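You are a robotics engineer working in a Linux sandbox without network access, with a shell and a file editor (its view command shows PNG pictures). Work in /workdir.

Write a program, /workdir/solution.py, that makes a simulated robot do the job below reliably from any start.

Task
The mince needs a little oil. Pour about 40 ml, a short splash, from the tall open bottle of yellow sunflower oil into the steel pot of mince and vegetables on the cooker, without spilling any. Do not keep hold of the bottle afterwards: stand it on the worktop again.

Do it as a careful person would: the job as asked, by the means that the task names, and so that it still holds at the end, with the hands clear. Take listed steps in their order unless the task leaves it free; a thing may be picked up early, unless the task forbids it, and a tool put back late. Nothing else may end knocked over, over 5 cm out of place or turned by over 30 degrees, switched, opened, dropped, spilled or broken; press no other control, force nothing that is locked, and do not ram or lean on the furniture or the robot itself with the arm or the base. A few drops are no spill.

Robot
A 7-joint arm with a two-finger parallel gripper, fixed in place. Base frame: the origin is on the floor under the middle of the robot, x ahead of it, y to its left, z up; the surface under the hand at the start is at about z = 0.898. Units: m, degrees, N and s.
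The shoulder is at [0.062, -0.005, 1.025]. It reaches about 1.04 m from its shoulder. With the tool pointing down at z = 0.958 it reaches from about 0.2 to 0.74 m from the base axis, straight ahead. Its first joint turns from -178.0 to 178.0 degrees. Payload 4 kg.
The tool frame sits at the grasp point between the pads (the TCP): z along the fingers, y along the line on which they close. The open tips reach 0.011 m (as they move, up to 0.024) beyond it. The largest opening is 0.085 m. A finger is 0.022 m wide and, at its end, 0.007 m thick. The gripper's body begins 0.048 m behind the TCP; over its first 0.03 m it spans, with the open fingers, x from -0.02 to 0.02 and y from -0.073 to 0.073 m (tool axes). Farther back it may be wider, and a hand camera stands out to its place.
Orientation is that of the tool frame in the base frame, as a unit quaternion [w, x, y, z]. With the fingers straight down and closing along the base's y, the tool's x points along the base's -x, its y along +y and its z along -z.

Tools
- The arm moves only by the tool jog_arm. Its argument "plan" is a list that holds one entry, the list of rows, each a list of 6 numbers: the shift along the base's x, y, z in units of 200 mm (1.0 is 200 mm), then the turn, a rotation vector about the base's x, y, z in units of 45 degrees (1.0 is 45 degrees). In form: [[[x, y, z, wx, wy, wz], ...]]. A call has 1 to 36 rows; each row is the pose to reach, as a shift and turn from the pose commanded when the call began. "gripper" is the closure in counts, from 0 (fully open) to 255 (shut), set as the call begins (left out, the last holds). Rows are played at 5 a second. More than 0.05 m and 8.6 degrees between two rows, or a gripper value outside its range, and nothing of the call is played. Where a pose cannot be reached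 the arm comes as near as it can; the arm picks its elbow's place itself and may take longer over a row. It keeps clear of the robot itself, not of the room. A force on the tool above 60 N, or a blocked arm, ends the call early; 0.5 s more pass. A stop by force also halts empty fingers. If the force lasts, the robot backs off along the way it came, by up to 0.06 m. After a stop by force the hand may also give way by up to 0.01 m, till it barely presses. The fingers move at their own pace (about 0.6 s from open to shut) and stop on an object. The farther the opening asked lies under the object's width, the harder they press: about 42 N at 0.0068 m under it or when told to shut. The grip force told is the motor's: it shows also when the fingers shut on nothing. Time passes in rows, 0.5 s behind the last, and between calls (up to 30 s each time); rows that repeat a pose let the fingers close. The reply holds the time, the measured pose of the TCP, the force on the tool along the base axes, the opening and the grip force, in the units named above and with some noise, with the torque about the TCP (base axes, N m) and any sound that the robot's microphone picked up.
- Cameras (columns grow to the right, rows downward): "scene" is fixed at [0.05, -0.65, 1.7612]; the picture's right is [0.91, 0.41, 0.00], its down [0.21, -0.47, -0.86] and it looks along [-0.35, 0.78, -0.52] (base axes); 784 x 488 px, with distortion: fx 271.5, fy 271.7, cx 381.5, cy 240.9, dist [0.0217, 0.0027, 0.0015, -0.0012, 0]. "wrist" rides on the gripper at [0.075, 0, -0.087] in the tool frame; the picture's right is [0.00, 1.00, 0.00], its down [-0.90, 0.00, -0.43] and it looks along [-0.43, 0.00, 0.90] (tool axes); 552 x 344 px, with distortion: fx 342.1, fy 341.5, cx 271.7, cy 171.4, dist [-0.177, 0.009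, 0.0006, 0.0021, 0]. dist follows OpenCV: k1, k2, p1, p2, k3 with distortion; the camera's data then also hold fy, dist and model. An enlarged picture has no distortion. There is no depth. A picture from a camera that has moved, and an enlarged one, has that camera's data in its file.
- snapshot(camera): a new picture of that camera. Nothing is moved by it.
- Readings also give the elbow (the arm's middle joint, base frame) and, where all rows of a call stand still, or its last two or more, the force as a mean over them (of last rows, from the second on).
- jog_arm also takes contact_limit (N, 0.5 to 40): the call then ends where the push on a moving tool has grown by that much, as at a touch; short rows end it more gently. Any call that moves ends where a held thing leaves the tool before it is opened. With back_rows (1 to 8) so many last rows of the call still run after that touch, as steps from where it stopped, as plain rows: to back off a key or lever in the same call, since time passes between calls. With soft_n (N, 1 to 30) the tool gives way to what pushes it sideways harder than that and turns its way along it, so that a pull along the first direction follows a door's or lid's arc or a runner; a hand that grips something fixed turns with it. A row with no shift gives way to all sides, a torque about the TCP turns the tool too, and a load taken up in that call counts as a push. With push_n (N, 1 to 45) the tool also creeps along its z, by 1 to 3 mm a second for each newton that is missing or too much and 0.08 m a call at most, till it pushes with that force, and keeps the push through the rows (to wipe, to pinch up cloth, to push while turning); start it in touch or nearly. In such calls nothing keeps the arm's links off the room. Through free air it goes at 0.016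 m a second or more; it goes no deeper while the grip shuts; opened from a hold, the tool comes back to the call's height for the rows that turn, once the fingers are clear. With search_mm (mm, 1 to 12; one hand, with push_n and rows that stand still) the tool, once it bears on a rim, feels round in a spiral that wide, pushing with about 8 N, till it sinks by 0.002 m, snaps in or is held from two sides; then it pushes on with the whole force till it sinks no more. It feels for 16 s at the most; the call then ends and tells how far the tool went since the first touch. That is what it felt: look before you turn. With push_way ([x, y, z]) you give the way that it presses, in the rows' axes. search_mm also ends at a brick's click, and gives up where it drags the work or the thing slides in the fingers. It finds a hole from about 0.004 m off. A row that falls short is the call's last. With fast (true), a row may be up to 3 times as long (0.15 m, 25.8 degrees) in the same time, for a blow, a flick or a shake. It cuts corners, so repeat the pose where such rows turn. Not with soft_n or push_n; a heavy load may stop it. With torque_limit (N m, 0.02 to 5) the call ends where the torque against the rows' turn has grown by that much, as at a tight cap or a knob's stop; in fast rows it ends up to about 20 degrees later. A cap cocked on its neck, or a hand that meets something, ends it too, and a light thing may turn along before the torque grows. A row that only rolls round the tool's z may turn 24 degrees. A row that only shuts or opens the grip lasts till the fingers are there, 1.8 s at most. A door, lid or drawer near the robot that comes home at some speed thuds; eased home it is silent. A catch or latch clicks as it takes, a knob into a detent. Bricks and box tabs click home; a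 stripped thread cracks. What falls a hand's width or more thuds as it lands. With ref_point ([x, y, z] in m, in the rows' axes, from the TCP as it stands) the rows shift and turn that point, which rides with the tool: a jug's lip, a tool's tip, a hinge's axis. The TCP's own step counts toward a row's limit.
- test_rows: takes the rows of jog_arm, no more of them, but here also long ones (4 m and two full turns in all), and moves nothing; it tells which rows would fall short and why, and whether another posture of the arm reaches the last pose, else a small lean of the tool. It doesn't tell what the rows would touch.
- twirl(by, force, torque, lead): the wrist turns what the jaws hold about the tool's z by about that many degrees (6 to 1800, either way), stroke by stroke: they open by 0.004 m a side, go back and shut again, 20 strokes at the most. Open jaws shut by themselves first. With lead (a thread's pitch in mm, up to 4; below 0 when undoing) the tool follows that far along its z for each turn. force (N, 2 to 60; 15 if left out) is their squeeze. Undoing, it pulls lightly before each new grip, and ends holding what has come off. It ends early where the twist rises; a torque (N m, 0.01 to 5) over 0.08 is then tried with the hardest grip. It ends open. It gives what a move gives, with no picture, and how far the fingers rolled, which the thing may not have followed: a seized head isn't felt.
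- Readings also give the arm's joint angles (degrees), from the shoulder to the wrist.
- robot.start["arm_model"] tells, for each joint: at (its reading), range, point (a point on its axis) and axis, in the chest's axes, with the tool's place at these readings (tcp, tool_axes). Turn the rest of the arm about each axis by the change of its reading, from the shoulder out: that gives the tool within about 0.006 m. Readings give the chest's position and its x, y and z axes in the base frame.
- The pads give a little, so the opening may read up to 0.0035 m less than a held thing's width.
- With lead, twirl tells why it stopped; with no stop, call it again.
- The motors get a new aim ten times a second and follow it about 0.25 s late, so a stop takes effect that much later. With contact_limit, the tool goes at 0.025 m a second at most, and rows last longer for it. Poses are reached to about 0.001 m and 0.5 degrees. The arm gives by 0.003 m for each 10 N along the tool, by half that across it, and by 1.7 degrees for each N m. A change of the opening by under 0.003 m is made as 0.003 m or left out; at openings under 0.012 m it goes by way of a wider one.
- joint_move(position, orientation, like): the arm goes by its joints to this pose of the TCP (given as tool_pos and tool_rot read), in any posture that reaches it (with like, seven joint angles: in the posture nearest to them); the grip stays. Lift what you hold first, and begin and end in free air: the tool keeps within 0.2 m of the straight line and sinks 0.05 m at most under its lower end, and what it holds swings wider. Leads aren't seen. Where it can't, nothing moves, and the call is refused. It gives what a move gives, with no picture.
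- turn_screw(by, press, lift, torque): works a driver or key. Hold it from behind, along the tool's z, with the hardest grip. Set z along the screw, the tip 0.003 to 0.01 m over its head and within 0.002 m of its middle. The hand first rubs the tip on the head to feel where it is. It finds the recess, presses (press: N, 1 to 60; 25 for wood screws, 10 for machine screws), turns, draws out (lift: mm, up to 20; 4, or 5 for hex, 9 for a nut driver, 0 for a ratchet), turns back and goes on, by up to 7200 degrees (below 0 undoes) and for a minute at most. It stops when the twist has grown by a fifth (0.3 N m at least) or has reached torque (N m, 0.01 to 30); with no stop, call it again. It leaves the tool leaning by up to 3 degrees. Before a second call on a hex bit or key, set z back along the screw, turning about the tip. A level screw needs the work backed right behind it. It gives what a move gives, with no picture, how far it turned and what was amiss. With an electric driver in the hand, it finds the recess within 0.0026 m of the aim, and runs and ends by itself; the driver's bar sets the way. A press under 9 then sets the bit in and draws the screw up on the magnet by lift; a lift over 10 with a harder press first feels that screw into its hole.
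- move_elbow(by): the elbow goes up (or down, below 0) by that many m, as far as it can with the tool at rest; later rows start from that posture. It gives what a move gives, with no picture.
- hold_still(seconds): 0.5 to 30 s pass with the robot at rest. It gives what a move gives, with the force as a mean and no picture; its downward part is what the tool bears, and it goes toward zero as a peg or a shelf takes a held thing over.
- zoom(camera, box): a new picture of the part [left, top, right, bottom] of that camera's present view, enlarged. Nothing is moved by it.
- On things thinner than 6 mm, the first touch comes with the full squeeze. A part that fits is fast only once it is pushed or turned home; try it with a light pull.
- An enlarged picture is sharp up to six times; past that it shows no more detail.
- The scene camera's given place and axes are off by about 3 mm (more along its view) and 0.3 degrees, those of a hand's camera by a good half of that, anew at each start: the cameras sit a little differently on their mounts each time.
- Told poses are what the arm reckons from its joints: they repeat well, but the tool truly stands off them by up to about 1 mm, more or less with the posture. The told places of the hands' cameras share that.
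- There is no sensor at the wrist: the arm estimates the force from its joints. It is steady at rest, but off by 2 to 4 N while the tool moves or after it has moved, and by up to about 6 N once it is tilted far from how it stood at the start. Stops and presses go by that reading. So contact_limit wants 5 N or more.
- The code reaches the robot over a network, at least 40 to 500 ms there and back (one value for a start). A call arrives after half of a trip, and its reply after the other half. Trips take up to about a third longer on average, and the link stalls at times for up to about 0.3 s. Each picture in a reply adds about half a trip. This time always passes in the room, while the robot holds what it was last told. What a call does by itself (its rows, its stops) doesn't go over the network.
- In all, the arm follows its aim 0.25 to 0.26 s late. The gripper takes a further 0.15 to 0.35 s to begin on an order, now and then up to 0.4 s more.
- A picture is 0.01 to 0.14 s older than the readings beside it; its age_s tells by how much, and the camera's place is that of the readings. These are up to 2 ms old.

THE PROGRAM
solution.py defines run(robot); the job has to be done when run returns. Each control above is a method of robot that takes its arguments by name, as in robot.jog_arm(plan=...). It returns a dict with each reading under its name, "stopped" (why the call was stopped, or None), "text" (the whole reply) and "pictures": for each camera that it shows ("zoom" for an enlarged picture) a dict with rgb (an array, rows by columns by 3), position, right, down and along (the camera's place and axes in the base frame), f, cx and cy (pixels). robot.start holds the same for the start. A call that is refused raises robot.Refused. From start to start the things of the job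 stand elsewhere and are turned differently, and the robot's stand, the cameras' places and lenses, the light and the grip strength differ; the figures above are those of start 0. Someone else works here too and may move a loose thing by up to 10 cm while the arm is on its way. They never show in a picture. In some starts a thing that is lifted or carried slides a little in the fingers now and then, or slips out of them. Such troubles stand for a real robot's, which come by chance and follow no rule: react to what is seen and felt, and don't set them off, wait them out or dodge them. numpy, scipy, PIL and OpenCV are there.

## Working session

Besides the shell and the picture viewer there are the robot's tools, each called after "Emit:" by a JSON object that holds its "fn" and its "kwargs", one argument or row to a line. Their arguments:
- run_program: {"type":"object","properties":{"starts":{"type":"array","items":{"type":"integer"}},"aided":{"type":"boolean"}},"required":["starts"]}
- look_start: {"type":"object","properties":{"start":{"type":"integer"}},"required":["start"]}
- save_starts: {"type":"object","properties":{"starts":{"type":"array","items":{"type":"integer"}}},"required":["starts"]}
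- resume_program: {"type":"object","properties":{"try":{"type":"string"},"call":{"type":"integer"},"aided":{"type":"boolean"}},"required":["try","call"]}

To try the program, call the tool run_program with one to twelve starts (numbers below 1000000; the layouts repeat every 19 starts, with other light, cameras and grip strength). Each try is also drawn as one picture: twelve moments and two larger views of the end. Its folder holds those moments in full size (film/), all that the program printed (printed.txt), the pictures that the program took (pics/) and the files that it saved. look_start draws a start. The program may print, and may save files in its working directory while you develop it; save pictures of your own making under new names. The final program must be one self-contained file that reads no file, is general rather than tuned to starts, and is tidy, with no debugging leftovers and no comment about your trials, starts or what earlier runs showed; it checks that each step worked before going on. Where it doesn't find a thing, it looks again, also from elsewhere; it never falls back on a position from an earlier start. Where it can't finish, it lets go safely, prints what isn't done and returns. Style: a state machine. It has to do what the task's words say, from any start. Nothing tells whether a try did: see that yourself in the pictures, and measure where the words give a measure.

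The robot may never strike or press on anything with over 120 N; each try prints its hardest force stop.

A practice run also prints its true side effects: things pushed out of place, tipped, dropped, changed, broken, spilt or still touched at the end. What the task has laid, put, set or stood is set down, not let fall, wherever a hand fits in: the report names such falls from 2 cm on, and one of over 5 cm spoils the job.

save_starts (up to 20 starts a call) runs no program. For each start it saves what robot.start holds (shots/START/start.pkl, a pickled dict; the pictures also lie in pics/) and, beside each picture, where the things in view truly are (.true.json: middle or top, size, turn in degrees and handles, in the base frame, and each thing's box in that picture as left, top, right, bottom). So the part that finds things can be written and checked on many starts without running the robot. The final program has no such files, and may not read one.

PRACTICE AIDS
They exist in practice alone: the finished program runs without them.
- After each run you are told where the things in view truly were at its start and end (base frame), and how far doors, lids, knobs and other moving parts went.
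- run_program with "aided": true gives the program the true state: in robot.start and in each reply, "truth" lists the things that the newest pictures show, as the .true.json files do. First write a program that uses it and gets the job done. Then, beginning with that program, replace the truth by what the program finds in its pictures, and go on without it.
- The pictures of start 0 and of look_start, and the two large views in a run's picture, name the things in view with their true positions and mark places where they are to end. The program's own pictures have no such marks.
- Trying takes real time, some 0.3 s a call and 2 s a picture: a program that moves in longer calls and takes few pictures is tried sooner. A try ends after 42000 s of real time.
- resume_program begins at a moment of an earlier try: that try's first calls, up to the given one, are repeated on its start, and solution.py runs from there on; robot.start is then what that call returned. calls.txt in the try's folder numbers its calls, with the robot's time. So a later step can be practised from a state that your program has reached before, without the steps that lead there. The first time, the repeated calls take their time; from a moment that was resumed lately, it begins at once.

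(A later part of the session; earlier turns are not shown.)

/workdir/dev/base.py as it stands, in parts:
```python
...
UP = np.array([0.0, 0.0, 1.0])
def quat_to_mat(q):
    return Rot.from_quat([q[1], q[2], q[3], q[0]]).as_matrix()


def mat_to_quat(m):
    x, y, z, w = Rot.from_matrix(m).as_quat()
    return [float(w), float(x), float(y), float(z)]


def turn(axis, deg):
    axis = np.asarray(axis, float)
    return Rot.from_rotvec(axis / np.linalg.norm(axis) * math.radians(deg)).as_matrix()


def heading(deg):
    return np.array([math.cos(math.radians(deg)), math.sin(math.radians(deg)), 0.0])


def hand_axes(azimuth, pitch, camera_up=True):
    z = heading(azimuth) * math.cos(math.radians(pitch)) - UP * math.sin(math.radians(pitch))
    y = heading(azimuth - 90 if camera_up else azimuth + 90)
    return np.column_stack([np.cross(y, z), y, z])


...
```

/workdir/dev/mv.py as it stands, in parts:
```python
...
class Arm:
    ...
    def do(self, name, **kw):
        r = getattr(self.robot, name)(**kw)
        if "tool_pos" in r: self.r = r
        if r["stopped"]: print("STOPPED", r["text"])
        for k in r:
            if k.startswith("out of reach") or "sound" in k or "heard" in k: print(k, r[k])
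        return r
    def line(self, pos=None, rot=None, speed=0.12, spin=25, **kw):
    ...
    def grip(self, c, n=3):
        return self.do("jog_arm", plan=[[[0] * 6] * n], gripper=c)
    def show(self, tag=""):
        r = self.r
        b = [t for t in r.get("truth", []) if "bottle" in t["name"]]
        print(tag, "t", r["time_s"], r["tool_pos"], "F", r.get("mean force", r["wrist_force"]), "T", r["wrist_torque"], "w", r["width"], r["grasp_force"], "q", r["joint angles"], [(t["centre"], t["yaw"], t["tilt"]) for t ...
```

```bash
cd /workdir/runs/004_start11; cut -c1-230 printed.txt | sed 's/q \[[^]]*\]//'
```

```text
 t 12.6 [0.6712, -0.2536, 1.25] F [-4.7, -1.9, 1.1] T [-0.21, 0.4, -0.36] w 0.0852 0.0  [([0.754, -0.167, 1.056], 46.0, 0)]
off 0 before t 17.5 [0.6988, -0.2246, 1.0258] F [-4.7, 0.3, 2.2] T [-0.4, 0.52, -0.55] w 0.0852 0.1  [([0.754, -0.167, 1.056], 46.0, 0)]
off 0 half t 20.1 [0.7324, -0.1883, 1.0253] F [-6.2, 0.1, 0.2] T [-0.18, 0.25, -0.77] w 0.0852 0.1  [([0.754, -0.167, 1.056], 46.0, 0)]
off 0 in t 22.6 [0.7565, -0.165, 1.0242] F [-3.9, -0.9, 0.8] T [-0.36, 0.31, -0.39] w 0.0852 0.0  [([0.754, -0.167, 1.056], 46.0, 0)]
off 0 grip t 24.6 [0.7559, -0.1652, 1.0254] F [-4.65, -0.22, 2.17] T [-0.22, 0.34, -0.52] w 0.074 11.9  [([0.755, -0.166, 1.056], 46.0, 0)]
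off 0 open t 26.6 [0.7562, -0.1654, 1.0248] F [-4.37, -0.58, 1.38] T [-0.2, 0.41, -0.51] w 0.0852 0.1  [([0.755, -0.166, 1.056], 46.0, 0)]
off -10 before t 31.3 [0.6896, -0.213, 1.0251] F [-7.1, -1.3, 0.8] T [-0.21, 0.32, -0.54] w 0.0852 0.0  [([0.755, -0.166, 1.056], 46.0, 0)]
off -10 half t 34.0 [0.7312, -0.1835, 1.0248] F [-6.1, -1.7, 0.4] T [-0.21, 0.19, -0.44] w 0.0852 0.0  [([0.755, -0.166, 1.056], 46.0, 0)]
off -10 in t 36.4 [0.7581, -0.1638, 1.0252] F [-5.5, -0.9, 1.7] T [-0.33, 0.48, -0.4] w 0.0852 0.1  [([0.755, -0.166, 1.056], 46.0, 0)]
off -10 grip t 38.4 [0.7574, -0.1646, 1.025] F [-6.72, -0.16, 1.68] T [-0.16, 0.46, -0.51] w 0.0744 17.1  [([0.757, -0.165, 1.057], 43.0, 0)]
off -10 open t 40.5 [0.7575, -0.1643, 1.025] F [-6.06, 0.25, 1.56] T [-0.16, 0.47, -0.52] w 0.0852 0.2  [([0.756, -0.165, 1.056], 43.0, 0)]
off -20 before t 45.7 [0.6822, -0.1957, 1.0248] F [-6.1, -1.1, 1.3] T [-0.29, 0.38, -0.18] w 0.0852 0.0  [([0.756, -0.165, 1.056], 43.0, 0)]
off -20 half t 48.4 [0.7284, -0.1766, 1.0256] F [-6.7, -1.1, 1.1] T [-0.36, 0.29, -0.41] w 0.0852 0.1  [([0.756, -0.165, 1.056], 43.0, 0)]
off -20 in t 50.9 [0.759, -0.1633, 1.025] F [-6.4, -1.5, 3.1] T [-0.44, 0.66, -0.18] w 0.0852 0.0  [([0.758, -0.164, 1.056], 42.0, 0)]
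off -20 grip t 52.9 [0.7588, -0.1634, 1.0253] F [-6.73, -1.4, 2.89] T [-0.46, 0.8, -0.2] w 0.0764 25.1  [([0.759, -0.163, 1.057], 41.0, 0)]
off -20 open t 54.9 [0.7588, -0.1633, 1.0253] F [-6.24, -1.31, 2.29] T [-0.32, 0.61, -0.13] w 0.0852 0.1  [([0.759, -0.163, 1.056], 41.0, 0)]
off -30 before t 59.8 [0.6802, -0.1775, 1.0242] F [-6.4, -2.2, 0.6] T [-0.25, 0.28, 0.02] w 0.0852 0.1  [([0.759, -0.163, 1.056], 41.0, 0)]
off -30 half t 62.5 [0.73, -0.1688, 1.025] F [-6.1, -1.3, 0.9] T [-0.28, 0.36, -0.17] w 0.0852 0.0  [([0.759, -0.163, 1.056], 41.0, 0)]
off -30 in t 64.9 [0.7611, -0.1628, 1.0258] F [-7.5, -0.9, 1.5] T [-0.37, 0.28, -0.13] w 0.0852 0.5  [([0.77, -0.16, 1.057], 40.0, 0)]
off -30 grip t 67.5 [0.7615, -0.1627, 1.0262] F [-6.94, -0.77, 2.66] T [-0.25, 0.17, -0.18] w 0.0776 26.2  [([0.773, -0.16, 1.057], 39.0, 0)]
off -30 open t 69.5 [0.7615, -0.1626, 1.0253] F [-6.3, -0.9, 1.68] T [-0.26, 0.33, -0.03] w 0.0852 0.1  [([0.772, -0.16, 1.056], 39.0, 0)]
off -45 before t 74.6 [0.6924, -0.1515, 1.025] F [-6.5, -1.1, 0.4] T [-0.05, 0.35, 0.15] w 0.0852 0.1  [([0.772, -0.16, 1.056], 39.0, 0)]
off -45 half t 77.3 [0.7423, -0.1575, 1.0246] F [-6.7, -0.6, 1.3] T [-0.21, 0.36, 0.14] w 0.0852 0.0  [([0.772, -0.16, 1.056], 39.0, 0)]
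off -45 in t 79.7 [0.7749, -0.1603, 1.0248] F [-5.9, -1.6, 1.2] T [-0.26, 0.41, 0.18] w 0.0852 0.1  [([0.772, -0.16, 1.056], 39.0, 0)]
off -45 grip t 81.7 [0.7747, -0.1602, 1.0267] F [-6.0, -1.82, 2.13] T [-0.27, 0.19, 0.26] w 0.0756 22.9  [([0.774, -0.16, 1.057], 39.0, 0)]
off -45 open t 83.8 [0.7748, -0.1601, 1.0258] F [-5.94, -1.79, 1.74] T [-0.32, 0.25, 0.22] w 0.0852 0.1  [([0.773, -0.16, 1.056], 39.0, 0)]
end t 87.0 [0.6927, -0.1515, 1.0245] F [-5.1, -1.3, -0.3] T [-0.15, 0.13, 0.21] w 0.0852 0.1  [([0.773, -0.16, 1.056], 39.0, 0)]
```

```bash
cd /workdir/dev; cat >> mv.py <<'E'

def thing(a, name):
    b = [t for t in a.r["truth"] if name in t["name"]][0]
    return np.array(b["centre"]), b["yaw"]

def project(cam, P):
    d = np.asarray(P, float) - cam["position"]
    z = d @ cam["along"]; x = d @ cam["right"] / z; y = d @ cam["down"] / z
    k1, k2, p1, p2, k3 = cam.get("dist", np.zeros(5))
    r2 = x * x + y * y; g = 1 + r2 * (k1 + r2 * (k2 + r2 * k3))
    return np.stack([cam["cx"] + cam["f"] * (x * g + 2 * p1 * x * y + p2 * (r2 + 2 * x * x)),
                     cam["cy"] + cam.get("fy", cam["f"]) * (y * g + p1 * (r2 + 2 * y * y) + 2 * p2 * x * y)], -1)
E
cat > e4.py <<'E'

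def run(robot):
    s = robot.start; a = Arm(robot)
    c, yaw = thing(a, "bottle"); pot, _ = thing(a, "pot")
    az = yaw % 90
    R = hand_axes(az, 0)
    p = c - heading(az) * 0.12; p[2] = 1.25
    a.do("joint_move", position=list(p), orientation=mat_to_quat(R), like=[-40,40,0,70,80,-90,-50]); a.show()
    p[2] = 1.025; c[2] = 1.025
    a.line(p)
    a.line(c + heading(az) * 0.002, speed=0.05); a.do("hold_still", seconds=1); a.show("in")
    for g in (40, 50, 60, 70):
        a.grip(g, 5); a.show(f"grip {g}")
    robot.snapshot(camera="wrist")
    a.line(c + UP * 0.03, speed=0.04); a.do("hold_still", seconds=1); a.show("lifted")
    robot.snapshot(camera="wrist")
    a.line(c + UP * 0.16); a.do("hold_still", seconds=1); a.show("lifted")
    R = hand_axes(45, 0)
    t = pot + heading(-45) * 0.205 + heading(45) * 0.02; t[2] = 1.185
    a.line(t, R); a.show("at pot")
    robot.snapshot(camera="wrist")
    t[2] = 1.115
    a.line(t, turn(heading(45), -45) @ R); a.do("hold_still", seconds=1); a.show("45")
    uv = project(s["pictures"]["scene"], pot + UP * 0.08)
    box = [int(uv[0] - 65), int(uv[1] - 40), int(uv[0] + 65), int(uv[1] + 41)]
    for th in (55, 65, 70, 74, 76, 78, 80, 81, 82, 83, 84, 85, 86, 87, 88):
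        a.line(t, turn(heading(45), -th) @ R, spin=8); a.show(f"th {th}")
        f = []
        for i in range(3):
            a.do("hold_still", seconds=1); f.append(a.r["mean force"][2]); a.show("     ")
        if th >= 74: robot.zoom(camera="scene", box=box)
        if f[2] - f[0] > 0.15: break
    robot.snapshot(camera="wrist"); robot.snapshot(camera="scene")
    for th in (70, 65, 55):
        a.line(t, turn(heading(45), -th) @ R, spin=25); a.do("hold_still", seconds=1); a.show(f"back {th}")
    t[2] = 1.185
    a.line(t, R); a.do("hold_still", seconds=1); a.show("upright")
    robot.snapshot(camera="wrist")
    a.line(c + UP * 0.16, hand_axes(az, 0)); a.do("hold_still", seconds=1); a.show("lifted")
    a.line(c + UP * 0.03); a.do("hold_still", seconds=1); a.show("lifted")
    robot.snapshot(camera="wrist")
    a.line(c, speed=0.03); a.do("hold_still", seconds=1); a.show("down")
    a.grip(0, 5)
    a.line(p, speed=0.05); a.show("end")
E
cat base.py mv.py e4.py > ../solution.py
```

```text
(no output)
```

Emit:
{"fn": "run_program", "kwargs": {
  "starts": [11],
  "aided": true
}}

```text
start 11: the program ran to its end; ended at 190 s after 110 calls; force stops 0; side effects: none; picture: runs/005_start11/film.png
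truly, at the start (base frame, m): sunflower oil bottle middle [0.754, -0.167, 1.056], turned 46.0 degrees; steel pot middle [0.613, 0.524, 0.991], turned -105.0 degrees; medium burner cap middle [0.432, 0.335, 0.919], turned -45.0 degrees; back right burner knob middle [0.331, 0.197, 0.828], turned to 0.0 degrees (shut 0.0, open 170.0); pan support middle [0.521, 0.419, 0.918], turned -45.0 degrees; front right burner knob middle [0.384, 0.144, 0.828], turned to 0.0 degrees (shut 0.0, open 170.0)
truly, at the end (base frame, m): sunflower oil bottle middle [0.754, -0.166, 1.056], turned 42.0 degrees; steel pot middle [0.613, 0.524, 0.991], turned -105.0 degrees; jar lid middle [0.87, -0.014, 1.02], turned -85.0 degrees; garlic paste jar middle [0.87, -0.014, 0.971], turned -85.0 degrees; lid middle [0.983, -0.12, 0.929], turned -45.0 degrees; top drawer middle [0.741, 0.006, 0.789], slid to 0.0 (shut 0.0, open 0.475); teaspoon middle [0.937, -0.053, 0.927], turned 35.0 degrees; onion bowl middle [1.089, -0.19, 0.957], turned -45.0 degrees; spice plate middle [0.785, 0.17, 0.933], turned -45.0 degrees
truly, parts that move: back right burner knob turns from 0 (shut) to 170 (open) degrees: 0 at the start, 0 to 0 on the way, 0 at the end; front right burner knob turns from 0 (shut) to 170 (open) degrees: 0 at the start, 0 to 0 on the way, 0 at the end; top drawer slides from 0 (shut) to 475 (open) mm: 0 at the start, 0 to 0 on the way, 0 at the end; second drawer slides from 0 (shut) to 475 (open) mm: 0 at the start, 0 to 0 on the way, 0 at the end; socket switch turns from -7 (shut) to 7 (open) degrees: -7 at the start, -7 to -7 on the way, -7 at the end; second socket switch turns from -7 (shut) to 7 (open) degrees: 7 at the start, 7 to 7 on the way, 7 at the end
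54] F [-5.74, -0.57, -3.93] T [-0.4, 0.38, -0.61] w 0.0676 26.8 q [26.1, 44.1, 11.4, 88.9, 35.0, -52.2, 55.1] [([0.753, 0.412, 1.116], 45.0, 87)]
      t 142.4 [0.7722, 0.3935, 1.1154] F [-5.76, -0.58, -3.88] T [-0.41, 0.4, -0.64] w 0.0676 26.5 q [26.1, 44.1, 11.4, 88.9, 35.0, -52.2, 55.1] [([0.753, 0.412, 1.116], 45.0, 87)]
th 88 t 143.6 [0.7724, 0.3936, 1.1154] F [-5.7, 0.3, -4.2] T [-0.42, 0.34, -0.75] w 0.0676 26.6 q [26.2, 44.0, 11.5, 88.8, 35.3, -51.9, 55.2] [([0.753, 0.412, 1.116], 45.0, 88)]
      t 145.3 [0.7724, 0.3936, 1.1152] F [-5.75, 0.5, -4.06] T [-0.42, 0.34, -0.75] w 0.0676 26.3 q [26.2, 44.0, 11.5, 88.8, 35.3, -51.9, 55.2] [([0.753, 0.412, 1.116], 45.0, 88)]
      t 146.9 [0.7724, 0.3935, 1.1153] F [-5.74, 0.51, -4.01] T [-0.4, 0.34, -0.8] w 0.0676 26.5 q [26.2, 44.0, 11.5, 88.8, 35.3, -51.9, 55.2] [([0.753, 0.412, 1.116], 45.0, 88)]
      t 148.6 [0.7724, 0.3935, 1.1153] F [-5.75, 0.51, -3.93] T [-0.42, 0.35, -0.79] w 0.0676 26.6 q [26.2, 44.0, 11.5, 88.8, 35.3, -51.9, 55.2] [([0.753, 0.412, 1.116], 45.0, 88)]
back 70 t 152.8 [0.7719, 0.3928, 1.1143] F [-5.64, -0.07, -3.51] T [-0.21, 0.54, -0.65] w 0.0676 26.1 q [23.8, 43.8, 7.3, 89.2, 34.6, -50.7, 41.2] [([0.754, 0.41, 1.123], 44.0, 70)]
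back 65 t 155.4 [0.7721, 0.3928, 1.1146] F [-6.89, -1.82, -4.37] T [-0.11, 0.46, -0.75] w 0.0676 26.5 q [22.7, 43.8, 5.4, 89.0, 34.5, -50.2, 36.8] [([0.755, 0.41, 1.126], 43.0, 65)]
back 55 t 158.5 [0.772, 0.3937, 1.1156] F [-5.25, 0.09, -3.01] T [-0.35, 0.63, -0.58] w 0.0676 26.1 q [20.4, 43.8, 1.9, 88.6, 35.8, -49.0, 28.3] [([0.756, 0.409, 1.13], 43.0, 55)]
upright t 164.5 [0.7718, 0.3933, 1.1849] F [-6.7, -1.18, -3.93] T [-0.32, 0.44, -0.64] w 0.0672 25.7 q [8.2, 39.7, -19.0, 84.5, 39.6, -34.6, -21.6] [([0.772, 0.393, 1.211], 41.0, 0)]
lifted t 174.4 [0.7547, -0.1672, 1.1849] F [-5.25, 0.67, -2.8] T [-0.4, 0.67, -0.82] w 0.0672 25.7 q [-43.1, 50.7, -8.8, 59.9, 93.9, -81.6, -69.7] [([0.754, -0.168, 1.205], 42.0, 1)]
lifted t 178.5 [0.7538, -0.1669, 1.0556] F [-5.5, -1.83, -3.18] T [-0.42, 0.3, -0.46] w 0.0672 25.4 q [-43.1, 59.9, -8.4, 66.1, 92.8, -81.7, -54.2] [([0.753, -0.168, 1.076], 42.0, 1)]
down t 182.8 [0.7546, -0.1659, 1.036] F [-6.72, -0.47, 10.21] T [-0.23, 0.69, -0.72] w 0.0672 25.7 q [-43.0, 61.8, -8.3, 66.1, 92.6, -81.8, -52.1] [([0.754, -0.166, 1.057], 42.0, 0)]
end t 190.1 [0.6693, -0.2545, 1.0141] F [-5.0, 1.0, -0.3] T [-0.06, 0.26, -0.73] w 0.0852 0.0 q [-52.9, 63.7, -5.2, 65.8, 97.6, -92.3, -50.8] [([0.754, -0.166, 1.056], 42.0, 0)]
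```

```bash
cd /workdir/runs/005_start11; cut -c1-230 printed.txt | sed 's/q \[[^]]*\]//'
```

```text
 t 12.6 [0.6703, -0.2533, 1.2503] F [-4.7, -2.4, 1.3] T [-0.22, 0.42, -0.35] w 0.0852 0.0  [([0.754, -0.167, 1.056], 46.0, 0)]
in t 22.5 [0.7556, -0.1657, 1.025] F [-5.43, -1.3, 0.62] T [-0.26, 0.35, -0.48] w 0.0852 0.1  [([0.754, -0.167, 1.056], 46.0, 0)]
grip 40 t 24.5 [0.7552, -0.1659, 1.0253] F [-5.61, -1.39, 0.6] T [-0.18, 0.38, -0.46] w 0.074 12.2  [([0.755, -0.167, 1.056], 46.0, 0)]
grip 50 t 26.9 [0.7554, -0.1659, 1.0254] F [-5.33, -1.97, 0.79] T [-0.35, 0.34, -0.55] w 0.072 22.6  [([0.755, -0.166, 1.057], 46.0, 0)]
grip 60 t 29.0 [0.7557, -0.1658, 1.0254] F [-6.51, -1.72, 1.83] T [-0.44, 0.45, -0.64] w 0.0704 24.8  [([0.756, -0.166, 1.057], 46.0, 0)]
grip 70 t 30.7 [0.7556, -0.1663, 1.0256] F [-6.7, -1.27, 2.27] T [-0.39, 0.42, -0.66] w 0.0684 31.9  [([0.756, -0.166, 1.057], 46.0, 0)]
lifted t 34.4 [0.7542, -0.1667, 1.0542] F [-5.02, -0.83, -5.04] T [-0.28, 0.27, -0.68] w 0.0676 26.4  [([0.755, -0.166, 1.085], 46.0, 0)]
lifted t 38.7 [0.7538, -0.1665, 1.185] F [-4.8, 0.1, -3.45] T [-0.31, 0.51, -0.6] w 0.0676 26.3  [([0.754, -0.166, 1.216], 46.0, 0)]
at pot t 46.7 [0.7724, 0.3929, 1.185] F [-6.2, -1.2, -2.9] T [-0.43, 0.45, -0.66] w 0.0672 24.9  [([0.772, 0.393, 1.211], 42.0, 0)]
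45 t 52.2 [0.7716, 0.3933, 1.1147] F [-5.57, -1.35, -2.3] T [-0.47, 0.73, -0.47] w 0.0676 26.2  [([0.758, 0.406, 1.133], 43.0, 45)]
th 55 t 54.8 [0.7727, 0.3932, 1.1154] F [-4.9, -0.1, -4.1] T [-0.25, 0.53, -0.65] w 0.0676 26.8  [([0.757, 0.408, 1.13], 43.0, 55)]
      t 56.5 [0.7728, 0.3931, 1.1151] F [-4.93, -0.16, -3.93] T [-0.27, 0.54, -0.66] w 0.0676 26.7  [([0.757, 0.408, 1.13], 43.0, 55)]
      t 58.1 [0.7728, 0.3931, 1.1151] F [-4.92, -0.16, -3.94] T [-0.26, 0.54, -0.66] w 0.0676 26.7  [([0.757, 0.408, 1.13], 43.0, 55)]
      t 59.7 [0.7728, 0.393, 1.1151] F [-4.95, -0.14, -3.94] T [-0.28, 0.56, -0.67] w 0.0676 26.3  [([0.757, 0.408, 1.13], 43.0, 55)]
th 65 t 62.4 [0.772, 0.3936, 1.1146] F [-5.9, -1.6, -5.2] T [-0.1, 0.42, -0.62] w 0.0676 26.6  [([0.755, 0.41, 1.125], 44.0, 65)]
      t 64.0 [0.7719, 0.3936, 1.1147] F [-5.85, -1.57, -5.0] T [-0.1, 0.45, -0.6] w 0.0676 26.2  [([0.755, 0.41, 1.126], 44.0, 65)]
      t 65.6 [0.7719, 0.3937, 1.1147] F [-5.89, -1.59, -4.95] T [-0.12, 0.47, -0.61] w 0.0676 26.2  [([0.755, 0.41, 1.126], 44.0, 65)]
      t 67.3 [0.7719, 0.3936, 1.1147] F [-5.9, -1.6, -4.96] T [-0.11, 0.47, -0.61] w 0.0676 26.7  [([0.755, 0.41, 1.125], 44.0, 65)]
th 70 t 68.9 [0.7719, 0.3932, 1.1154] F [-5.9, -0.4, -4.2] T [-0.17, 0.52, -0.64] w 0.0676 26.2  [([0.754, 0.41, 1.124], 44.0, 70)]
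      t 70.5 [0.772, 0.393, 1.1153] F [-5.92, -0.51, -4.17] T [-0.16, 0.52, -0.61] w 0.0676 26.5  [([0.754, 0.41, 1.124], 44.0, 70)]
      t 72.2 [0.772, 0.393, 1.1153] F [-5.92, -0.49, -4.2] T [-0.17, 0.53, -0.6] w 0.0676 26.3  [([0.754, 0.41, 1.124], 44.0, 70)]
      t 73.8 [0.772, 0.393, 1.1153] F [-5.91, -0.47, -4.16] T [-0.16, 0.52, -0.66] w 0.0676 26.5  [([0.754, 0.41, 1.124], 44.0, 70)]
th 74 t 75.2 [0.7722, 0.3934, 1.1153] F [-4.4, -1.0, -4.1] T [-0.26, 0.44, -0.48] w 0.0676 27.0  [([0.754, 0.411, 1.122], 44.0, 74)]
      t 76.9 [0.7723, 0.3933, 1.1153] F [-4.6, -1.17, -4.15] T [-0.26, 0.43, -0.49] w 0.0676 26.7  [([0.754, 0.411, 1.122], 44.0, 74)]
      t 78.5 [0.7723, 0.3933, 1.1153] F [-4.61, -1.16, -4.15] T [-0.22, 0.41, -0.47] w 0.0676 26.3  [([0.754, 0.411, 1.122], 44.0, 74)]
      t 80.1 [0.7723, 0.3933, 1.1153] F [-4.62, -1.11, -4.19] T [-0.25, 0.43, -0.48] w 0.0676 26.8  [([0.754, 0.411, 1.122], 44.0, 74)]
th 76 t 81.4 [0.7722, 0.3932, 1.1142] F [-4.5, -1.2, -4.5] T [-0.28, 0.49, -0.36] w 0.0676 26.3  [([0.754, 0.411, 1.121], 44.0, 76)]
      t 83.1 [0.7722, 0.3931, 1.1144] F [-4.52, -1.26, -4.39] T [-0.3, 0.52, -0.34] w 0.0676 26.8  [([0.754, 0.411, 1.121], 44.0, 76)]
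      t 84.7 [0.7722, 0.3931, 1.1144] F [-4.54, -1.25, -4.4] T [-0.3, 0.52, -0.36] w 0.0676 26.3  [([0.754, 0.411, 1.121], 44.0, 76)]
      t 86.3 [0.7722, 0.3931, 1.1144] F [-4.57, -1.25, -4.37] T [-0.29, 0.5, -0.37] w 0.0676 26.1  [([0.754, 0.411, 1.121], 44.0, 76)]
th 78 t 87.8 [0.7722, 0.393, 1.1157] F [-6.5, -1.1, -4.1] T [-0.29, 0.37, -0.6] w 0.0676 26.9  [([0.753, 0.411, 1.121], 45.0, 78)]
      t 89.4 [0.7722, 0.3929, 1.1154] F [-6.53, -1.23, -3.39] T [-0.33, 0.47, -0.61] w 0.0676 26.7  [([0.753, 0.411, 1.121], 45.0, 78)]
      t 91.1 [0.7722, 0.3929, 1.1153] F [-6.56, -1.22, -3.36] T [-0.35, 0.47, -0.6] w 0.0676 26.8  [([0.753, 0.411, 1.121], 45.0, 78)]
      t 92.7 [0.7722, 0.3929, 1.1153] F [-6.52, -1.22, -3.37] T [-0.33, 0.45, -0.59] w 0.0676 26.4  [([0.753, 0.411, 1.121], 45.0, 78)]
th 80 t 94.0 [0.7722, 0.3935, 1.1153] F [-4.8, -0.4, -4.4] T [-0.27, 0.28, -0.47] w 0.0676 27.1  [([0.753, 0.412, 1.12], 45.0, 80)]
      t 95.6 [0.7723, 0.3932, 1.1152] F [-5.08, -0.39, -4.32] T [-0.29, 0.29, -0.48] w 0.0676 26.4  [([0.753, 0.411, 1.12], 45.0, 80)]
      t 97.2 [0.7723, 0.3932, 1.1152] F [-5.09, -0.4, -4.31] T [-0.26, 0.27, -0.5] w 0.0676 26.1  [([0.753, 0.411, 1.12], 45.0, 80)]
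      t 98.9 [0.7723, 0.3932, 1.1152] F [-5.07, -0.41, -4.31] T [-0.28, 0.29, -0.47] w 0.0676 26.5  [([0.753, 0.411, 1.12], 45.0, 80)]
th 81 t 100.3 [0.7712, 0.3942, 1.1146] F [-5.3, 1.0, -4.8] T [-0.24, 0.25, -0.66] w 0.0676 26.0  [([0.752, 0.412, 1.118], 45.0, 81)]
      t 101.9 [0.7713, 0.394, 1.1147] F [-5.32, 1.02, -4.79] T [-0.23, 0.25, -0.68] w 0.0676 26.4  [([0.752, 0.412, 1.118], 45.0, 81)]
      t 103.6 [0.7713, 0.394, 1.1147] F [-5.33, 1.02, -4.79] T [-0.23, 0.26, -0.65] w 0.0676 26.2  [([0.752, 0.412, 1.118], 45.0, 81)]
      t 105.2 [0.7713, 0.3941, 1.1147] F [-5.33, 1.05, -4.79] T [-0.26, 0.27, -0.68] w 0.0676 26.9  [([0.752, 0.412, 1.118], 45.0, 81)]
th 82 t 106.5 [0.7716, 0.3928, 1.1156] F [-4.5, -0.3, -5.5] T [-0.01, 0.22, -0.42] w 0.0676 26.2  [([0.753, 0.411, 1.119], 45.0, 82)]
      t 108.1 [0.7716, 0.3928, 1.1153] F [-4.47, -0.31, -5.33] T [-0.02, 0.23, -0.42] w 0.0676 26.9  [([0.753, 0.411, 1.119], 45.0, 82)]
      t 109.7 [0.7716, 0.3928, 1.1153] F [-4.47, -0.33, -5.37] T [-0.03, 0.23, -0.42] w 0.0676 26.6  [([0.753, 0.411, 1.119], 45.0, 82)]
      t 111.3 [0.7716, 0.3928, 1.1153] F [-4.46, -0.33, -5.38] T [-0.03, 0.24, -0.42] w 0.0676 26.5  [([0.753, 0.411, 1.119], 45.0, 82)]
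th 83 t 112.7 [0.7731, 0.3933, 1.1146] F [-4.9, -0.3, -4.8] T [-0.13, 0.16, -0.39] w 0.0676 26.8  [([0.754, 0.412, 1.118], 45.0, 83)]
      t 114.4 [0.7731, 0.3933, 1.1148] F [-4.81, -0.3, -4.82] T [-0.14, 0.17, -0.39] w 0.0676 26.6  [([0.754, 0.412, 1.118], 45.0, 83)]
      t 116.0 [0.7731, 0.3932, 1.1148] F [-4.8, -0.31, -4.83] T [-0.14, 0.16, -0.37] w 0.0676 26.4  [([0.754, 0.412, 1.118], 45.0, 83)]
      t 117.7 [0.7731, 0.3933, 1.1148] F [-4.8, -0.3, -4.79] T [-0.13, 0.15, -0.38] w 0.0676 26.3  [([0.754, 0.412, 1.118], 45.0, 83)]
th 84 t 118.9 [0.7719, 0.3924, 1.1147] F [-5.3, -0.7, -4.2] T [-0.24, 0.34, -0.52] w 0.0676 25.8  [([0.753, 0.411, 1.117], 45.0, 84)]
      t 120.5 [0.7718, 0.3925, 1.1146] F [-5.42, -0.68, -4.31] T [-0.23, 0.34, -0.53] w 0.0676 26.6  [([0.753, 0.411, 1.117], 45.0, 84)]
      t 122.2 [0.7718, 0.3925, 1.1145] F [-5.39, -0.7, -4.28] T [-0.22, 0.32, -0.53] w 0.0676 26.2  [([0.753, 0.411, 1.117], 45.0, 84)]
      t 123.8 [0.7718, 0.3925, 1.1145] F [-5.39, -0.72, -4.29] T [-0.22, 0.33, -0.54] w 0.0676 26.2  [([0.753, 0.411, 1.117], 45.0, 84)]
th 85 t 125.0 [0.7717, 0.3935, 1.1155] F [-4.6, -0.4, -5.1] T [-0.12, 0.25, -0.48] w 0.0676 26.4  [([0.753, 0.412, 1.117], 45.0, 85)]
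      t 126.7 [0.7717, 0.3936, 1.1154] F [-4.73, -0.47, -5.1] T [-0.11, 0.25, -0.47] w 0.0676 26.3  [([0.753, 0.412, 1.117], 45.0, 85)]
      t 128.3 [0.7717, 0.3936, 1.1154] F [-4.7, -0.48, -5.11] T [-0.12, 0.26, -0.47] w 0.0676 26.5  [([0.753, 0.412, 1.117], 45.0, 85)]
      t 130.0 [0.7717, 0.3936, 1.1154] F [-4.69, -0.48, -5.08] T [-0.12, 0.26, -0.48] w 0.0676 26.6  [([0.753, 0.412, 1.117], 45.0, 85)]
th 86 t 131.2 [0.7722, 0.393, 1.1151] F [-5.4, -0.1, -4.7] T [-0.28, 0.42, -0.59] w 0.0676 26.6  [([0.753, 0.411, 1.117], 45.0, 86)]
      t 132.8 [0.7724, 0.3931, 1.1153] F [-5.35, -0.32, -4.61] T [-0.29, 0.44, -0.58] w 0.0676 26.3  [([0.753, 0.411, 1.117], 45.0, 86)]
      t 134.5 [0.7724, 0.3931, 1.1152] F [-5.34, -0.33, -4.61] T [-0.29, 0.43, -0.56] w 0.0676 26.5  [([0.753, 0.411, 1.117], 45.0, 86)]
      t 136.2 [0.7724, 0.3931, 1.1152] F [-5.35, -0.32, -4.59] T [-0.28, 0.43, -0.54] w 0.0676 26.9  [([0.753, 0.411, 1.117], 45.0, 86)]
th 87 t 137.4 [0.7719, 0.3932, 1.1154] F [-5.7, -0.7, -4.3] T [-0.33, 0.37, -0.59] w 0.0676 26.6  [([0.753, 0.411, 1.116], 45.0, 87)]
      t 139.1 [0.7722, 0.3935, 1.1155] F [-5.75, -0.56, -3.96] T [-0.38, 0.37, -0.62] w 0.0676 26.2  [([0.753, 0.412, 1.116], 45.0, 87)]
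      t 140.7 [0.7722, 0.3935, 1.1154] F [-5.74, -0.57, -3.93] T [-0.4, 0.38, -0.61] w 0.0676 26.8  [([0.753, 0.412, 1.116], 45.0, 87)]
      t 142.4 [0.7722, 0.3935, 1.1154] F [-5.76, -0.58, -3.88] T [-0.41, 0.4, -0.64] w 0.0676 26.5  [([0.753, 0.412, 1.116], 45.0, 87)]
th 88 t 143.6 [0.7724, 0.3936, 1.1154] F [-5.7, 0.3, -4.2] T [-0.42, 0.34, -0.75] w 0.0676 26.6  [([0.753, 0.412, 1.116], 45.0, 88)]
      t 145.3 [0.7724, 0.3936, 1.1152] F [-5.75, 0.5, -4.06] T [-0.42, 0.34, -0.75] w 0.0676 26.3  [([0.753, 0.412, 1.116], 45.0, 88)]
      t 146.9 [0.7724, 0.3935, 1.1153] F [-5.74, 0.51, -4.01] T [-0.4, 0.34, -0.8] w 0.0676 26.5  [([0.753, 0.412, 1.116], 45.0, 88)]
      t 148.6 [0.7724, 0.3935, 1.1153] F [-5.75, 0.51, -3.93] T [-0.42, 0.35, -0.79] w 0.0676 26.6  [([0.753, 0.412, 1.116], 45.0, 88)]
back 70 t 152.8 [0.7719, 0.3928, 1.1143] F [-5.64, -0.07, -3.51] T [-0.21, 0.54, -0.65] w 0.0676 26.1  [([0.754, 0.41, 1.123], 44.0, 70)]
back 65 t 155.4 [0.7721, 0.3928, 1.1146] F [-6.89, -1.82, -4.37] T [-0.11, 0.46, -0.75] w 0.0676 26.5  [([0.755, 0.41, 1.126], 43.0, 65)]
back 55 t 158.5 [0.772, 0.3937, 1.1156] F [-5.25, 0.09, -3.01] T [-0.35, 0.63, -0.58] w 0.0676 26.1  [([0.756, 0.409, 1.13], 43.0, 55)]
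upright t 164.5 [0.7718, 0.3933, 1.1849] F [-6.7, -1.18, -3.93] T [-0.32, 0.44, -0.64] w 0.0672 25.7  [([0.772, 0.393, 1.211], 41.0, 0)]
lifted t 174.4 [0.7547, -0.1672, 1.1849] F [-5.25, 0.67, -2.8] T [-0.4, 0.67, -0.82] w 0.0672 25.7  [([0.754, -0.168, 1.205], 42.0, 1)]
lifted t 178.5 [0.7538, -0.1669, 1.0556] F [-5.5, -1.83, -3.18] T [-0.42, 0.3, -0.46] w 0.0672 25.4  [([0.753, -0.168, 1.076], 42.0, 1)]
down t 182.8 [0.7546, -0.1659, 1.036] F [-6.72, -0.47, 10.21] T [-0.23, 0.69, -0.72] w 0.0672 25.7  [([0.754, -0.166, 1.057], 42.0, 0)]
end t 190.1 [0.6693, -0.2545, 1.0141] F [-5.0, 1.0, -0.3] T [-0.06, 0.26, -0.73] w 0.0852 0.0  [([0.754, -0.166, 1.056], 42.0, 0)]
```

```bash
cd /workdir/runs/005_start11/pics; ls | grep png | tr '\n' ' '; python3 -c "
import cv2,numpy as np,glob
fs=sorted(glob.glob('*zoom.png'))[-4:]
ims=[cv2.imread(f) for f in fs]
cv2.imwrite('/workdir/v.png',np.vstack([np.hstack(ims[:2]),np.hstack(ims[2:])]))
fs=sorted(glob.glob('*wrist.png'))[1:]
ims=[cv2.imread(f) for f in fs]
cv2.imwrite('/workdir/v2.png',np.vstack([np.hstack(ims[:3]),np.hstack(ims[3:])]))
"
```

```text
000_scene.png 000_wrist.png 012_wrist.png 016_wrist.png 022_wrist.png 046_zoom.png 052_zoom.png 058_zoom.png 064_zoom.png 070_zoom.png 076_zoom.png 082_zoom.png 088_zoom.png 094_zoom.png 100_zoom.png 105_zoom.png 111_zoom.png 112_wrist.png 113_scene.png 123_wrist.png 129_wrist.png 
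```

View /workdir/v.png

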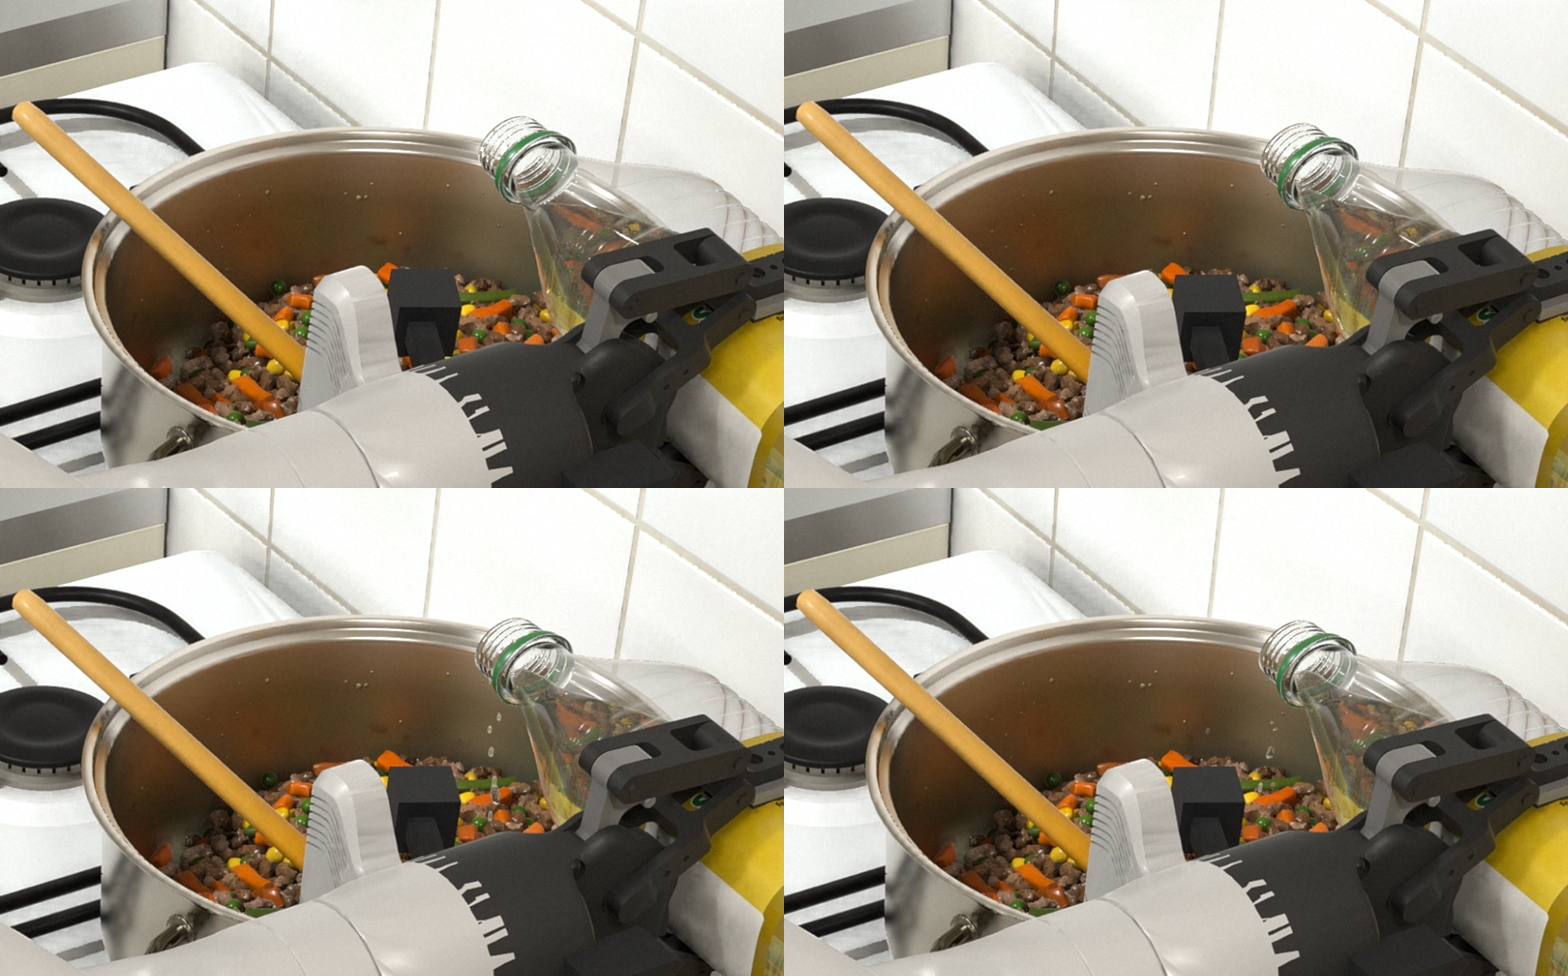

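View /workdir/v2.png

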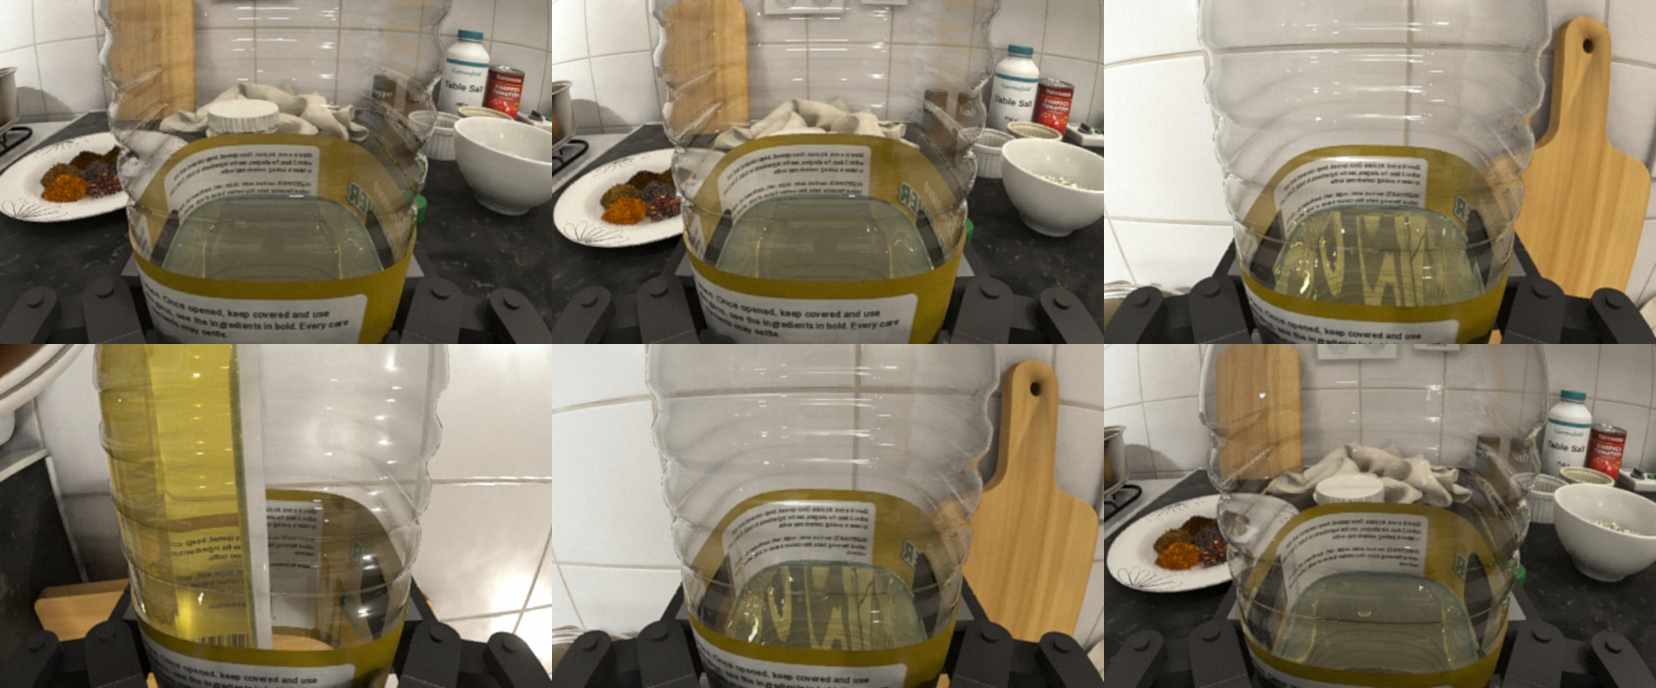

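```bash
cd /workdir/dev; grep -n "" ../runs/005_start11/calls.txt | sed -n '78,96p' | cut -d: -f2 | tr '\n' ';'; cat > e5.py <<'E'

def run(robot):
    import json
    a = Arm(robot); a.show("start")
    t = np.array([0.7722, 0.3932, 1.115]); R = hand_axes(45, 0)
    log = []
    def tilt():
        return math.degrees(math.acos(quat_to_mat(a.r["tool_rot"])[2, 0]))
    for th, n in ((85, 6), (86, 10), (87, 24), (88, 24), (90, 24), (93, 24), (80, 4)):
        a.line(t, turn(heading(45), -th) @ R, spin=8)
        for i in range(n):
            a.do("hold_still", seconds=0.5)
            log.append([th, a.r["time_s"], *a.r["mean force"], *a.r["wrist_force"], *a.r["wrist_torque"], tilt()])
            if i in (0, 5, n - 1): robot.snapshot(camera="wrist"); print("pic", th, a.r["time_s"])
    json.dump(log, open("flow.json", "w"))
    a.line(t + UP * 0.07, R); a.do("hold_still", seconds=3); robot.snapshot(camera="wrist")
E
cat base.py mv.py e5.py > ../solution.py
```

```text
78 134.5 s hold_still;79 136.2 s hold_still;80 136.3 s zoom;81 137.4 s jog_arm;82 139.1 s hold_still;83 140.7 s hold_still;84 142.4 s hold_still;85 142.5 s zoom;86 143.6 s jog_arm;87 145.3 s hold_still;88 146.9 s hold_still;89 148.6 s hold_still;90 148.7 s zoom;91 148.9 s snapshot;92 149.2 s snapshot;93 151.1 s jog_arm;94 152.8 s hold_still;95 153.8 s jog_arm;96 155.4 s hold_still;
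```

Emit:
{"fn": "resume_program", "kwargs": {
  "try": "005_start11",
  "call": 70,
  "aided": true
}}

```text
start 11: the program ran to its end; ended at 280 s after 145 calls; force stops 0; side effects: none; picture: runs/006_start11/film.png
truly, at the start (base frame, m): sunflower oil bottle middle [0.754, -0.167, 1.056], turned 46.0 degrees; steel pot middle [0.613, 0.524, 0.991], turned -105.0 degrees; medium burner cap middle [0.432, 0.335, 0.919], turned -45.0 degrees; back right burner knob middle [0.331, 0.197, 0.828], turned to 0.0 degrees (shut 0.0, open 170.0); pan support middle [0.521, 0.419, 0.918], turned -45.0 degrees; front right burner knob middle [0.384, 0.144, 0.828], turned to 0.0 degrees (shut 0.0, open 170.0)
truly, at the end (base frame, m): sunflower oil bottle middle [0.772, 0.392, 1.21], turned 42.0 degrees; steel pot middle [0.613, 0.524, 0.991], turned -105.0 degrees; wooden chopping board middle [0.978, 0.378, 1.093], turned -45.0 degrees; wooden spoon middle [0.564, 0.509, 1.013], turned -20.0 degrees; spice plate middle [0.785, 0.17, 0.933], turned -45.0 degrees; socket switch middle [1.114, 0.28, 1.197], turned to -7.0 degrees (shut -7.0, open 7.0); pan support middle [0.521, 0.419, 0.918], turned -45.0 degrees; second socket switch middle [1.135, 0.259, 1.197], turned to 7.0 degrees (shut -7.0, open 7.0); medium burner cap middle [0.432, 0.335, 0.919], turned -45.0 degrees; jar lid middle [0.87, -0.014, 1.02], turned -85.0 degrees
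truly, parts that move: back right burner knob turns from 0 (shut) to 170 (open) degrees: 0 at the start, 0 to 0 on the way, 0 at the end; front right burner knob turns from 0 (shut) to 170 (open) degrees: 0 at the start, 0 to 0 on the way, 0 at the end; top drawer slides from 0 (shut) to 475 (open) mm: 0 at the start, 0 to 0 on the way, 0 at the end; second drawer slides from 0 (shut) to 475 (open) mm: 0 at the start, 0 to 0 on the way, 0 at the end; socket switch turns from -7 (shut) to 7 (open) degrees: -7 at the start, -7 to -7 on the way, -7 at the end; second socket switch turns from -7 (shut) to 7 (open) degrees: 7 at the start, 7 to 7 on the way, 7 at the end
start t 123.9 [0.7719, 0.3925, 1.1147] F [-5.6, -0.7, -4.0] T [-0.25, 0.36, -0.55] w 0.0676 26.4 q [25.3, 44.1, 10.4, 88.9, 35.4, -52.3, 52.3] [([0.753, 0.411, 1.117], 45.0, 84)]
pic 85 126.2
pic 85 132.1
pic 86 134.4
pic 86 140.4
pic 86 145.5
pic 87 147.8
pic 87 153.8
pic 87 174.6
pic 88 177.0
pic 88 182.8
pic 88 203.6
pic 90 206.2
pic 90 212.1
pic 90 232.9
pic 93 235.5
pic 93 241.4
pic 93 262.2
pic 80 266.8
pic 80 270.4
```

```bash
cd /workdir/runs/006_start11; ls . pics | tr '\n' ' '; python3 -c "import matplotlib; print(matplotlib.__version__)"; cat > /workdir/dev/plot.py <<'E'
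import numpy as np, cv2
def plot(series, name, size=(1500,700)):
    W,H=size; im=np.full((H,W,3),255,np.uint8)
    xs=np.concatenate([np.asarray(s[0],float) for s in series]); ys=np.concatenate([np.asarray(s[1],float) for s in series])
    x0,x1,y0,y1=np.nanmin(xs),np.nanmax(xs),np.nanmin(ys),np.nanmax(ys); y1+=1e-9
    f=lambda x,y:(int(70+(x-x0)/(x1-x0)*(W-90)),int(H-40-(y-y0)/(y1-y0)*(H-60)))
    for v in np.linspace(x0,x1,11): cv2.line(im,f(v,y0),f(v,y1),(225,)*3); cv2.putText(im,'%.4g'%v,(f(v,y0)[0]-15,H-15),0,.45,0,1)
    for v in np.linspace(y0,y1,11): cv2.line(im,f(x0,v),f(x1,v),(225,)*3); cv2.putText(im,'%.4g'%v,(2,f(x0,v)[1]+4),0,.45,0,1)
    cols=[(200,0,0),(0,0,220),(0,150,0),(0,140,255),(160,0,160),(150,150,0),(0,0,0)]
    for i,s in enumerate(series):
        c=cols[(s[3] if len(s)>3 else i)%7]; P=[f(x,y) for x,y in zip(s[0],s[1]) if np.isfinite(y)]
        if len(s)>2 and s[2]=='-': cv2.polylines(im,[np.array(P)],False,c,1,cv2.LINE_AA)
        else:
            for p in P: cv2.circle(im,p,2,c,-1)
    cv2.imwrite(name,im)
E
cd /workdir/dev; python3 -c "
import json,numpy as np,glob,cv2
from plot import plot
L=np.array(json.load(open('../runs/006_start11/flow.json')))
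S=[]
for th in np.unique(L[:,0]):
    l=L[L[:,0]==th]; S.append((l[:,1],(l[:,4]-l[0,4])/0.00902)); print(th,l[0,-1],l[-1,-1],np.round((l[:,4]-l[0,4])/0.00902).astype(int).tolist())
plot(S,'../v.png',(1300,500))
fs=sorted(glob.glob('../runs/006_start11/pics/*wrist.png'));print(len(fs))
ims=[cv2.imread(f)[:,100:400] for f in fs]
ims=[ims[i] for i in (-20,-17,-15,-14,-12,-11,-9,-8,-6,-5,-3,-2)]
cv2.imwrite('../v2.png',np.vstack([np.hstack(ims[:6]),np.hstack(ims[6:])]))
"
```

```text
.: calls.txt film film.png flow.json pics printed.txt solution.py  pics: 089_zoom.json 089_zoom.png 092_wrist.json 092_wrist.png 099_wrist.json 099_wrist.png 103_wrist.json 103_wrist.png 109_wrist.json 109_wrist.png 115_wrist.json 115_wrist.png 118_wrist.json 118_wrist.png 125_wrist.json 125_wrist.png 146_wrist.json 146_wrist.png 150_wrist.json 150_wrist.png 156_wrist.json 156_wrist.png 177_wrist.json 177_wrist.png 180_wrist.json 180_wrist.png 187_wrist.json 187_wrist.png 208_wrist.json 208_wrist.png 211_wrist.json 211_wrist.png 217_wrist.json 217_wrist.png 238_wrist.json 238_wrist.png 241_wrist.json 241_wrist.png 245_wrist.json 245_wrist.png 249_wrist.json 249_wrist.png 80.0 80.29266204757376 80.21546515957992 [0, 3, 1, 0]
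85.0 84.9859648885208 84.9859648885208 [0, 0, -1, 2, 1, 1]
86.0 85.89284438196961 85.89284438196961 [0, 2, 1, 2, 0, 2, 1, 3, 2, 6]
87.0 87.31878146395968 87.31878146395968 [0, 4, 2, 10, 12, 14, 18, 18, 19, 19, 17, 17, 17, 20, 20, 22, 24, 25, 27, 28, 22, 22, 23, 22]
88.0 87.62491367803482 87.62491367803482 [0, 0, -1, 1, 2, 3, 3, 7, 7, 7, 7, 10, 9, 9, 12, 11, 10, 9, 12, 10, 12, 12, 14, 16]
90.0 90.11843439535347 90.11843439535347 [0, 16, 20, 28, 35, 40, 45, 53, 55, 58, 60, 63, 65, 65, 62, 65, 67, 65, 67, 69, 69, 69, 71, 72]
93.0 93.08538354987941 92.93562164293866 [0, 21, 35, 44, 54, 59, 67, 70, 70, 78, 79, 83, 83, 84, 85, 89, 89, 91, 91, 93, 93, 93, 93, 94]
20Traceback (most recent call last):
  File "<string>", line 1, in <module>
    import matplotlib; print(matplotlib.__version__)
    ^^^^^^^^^^^^^^^^^
ModuleNotFoundError: No module named 'matplotlib'
```

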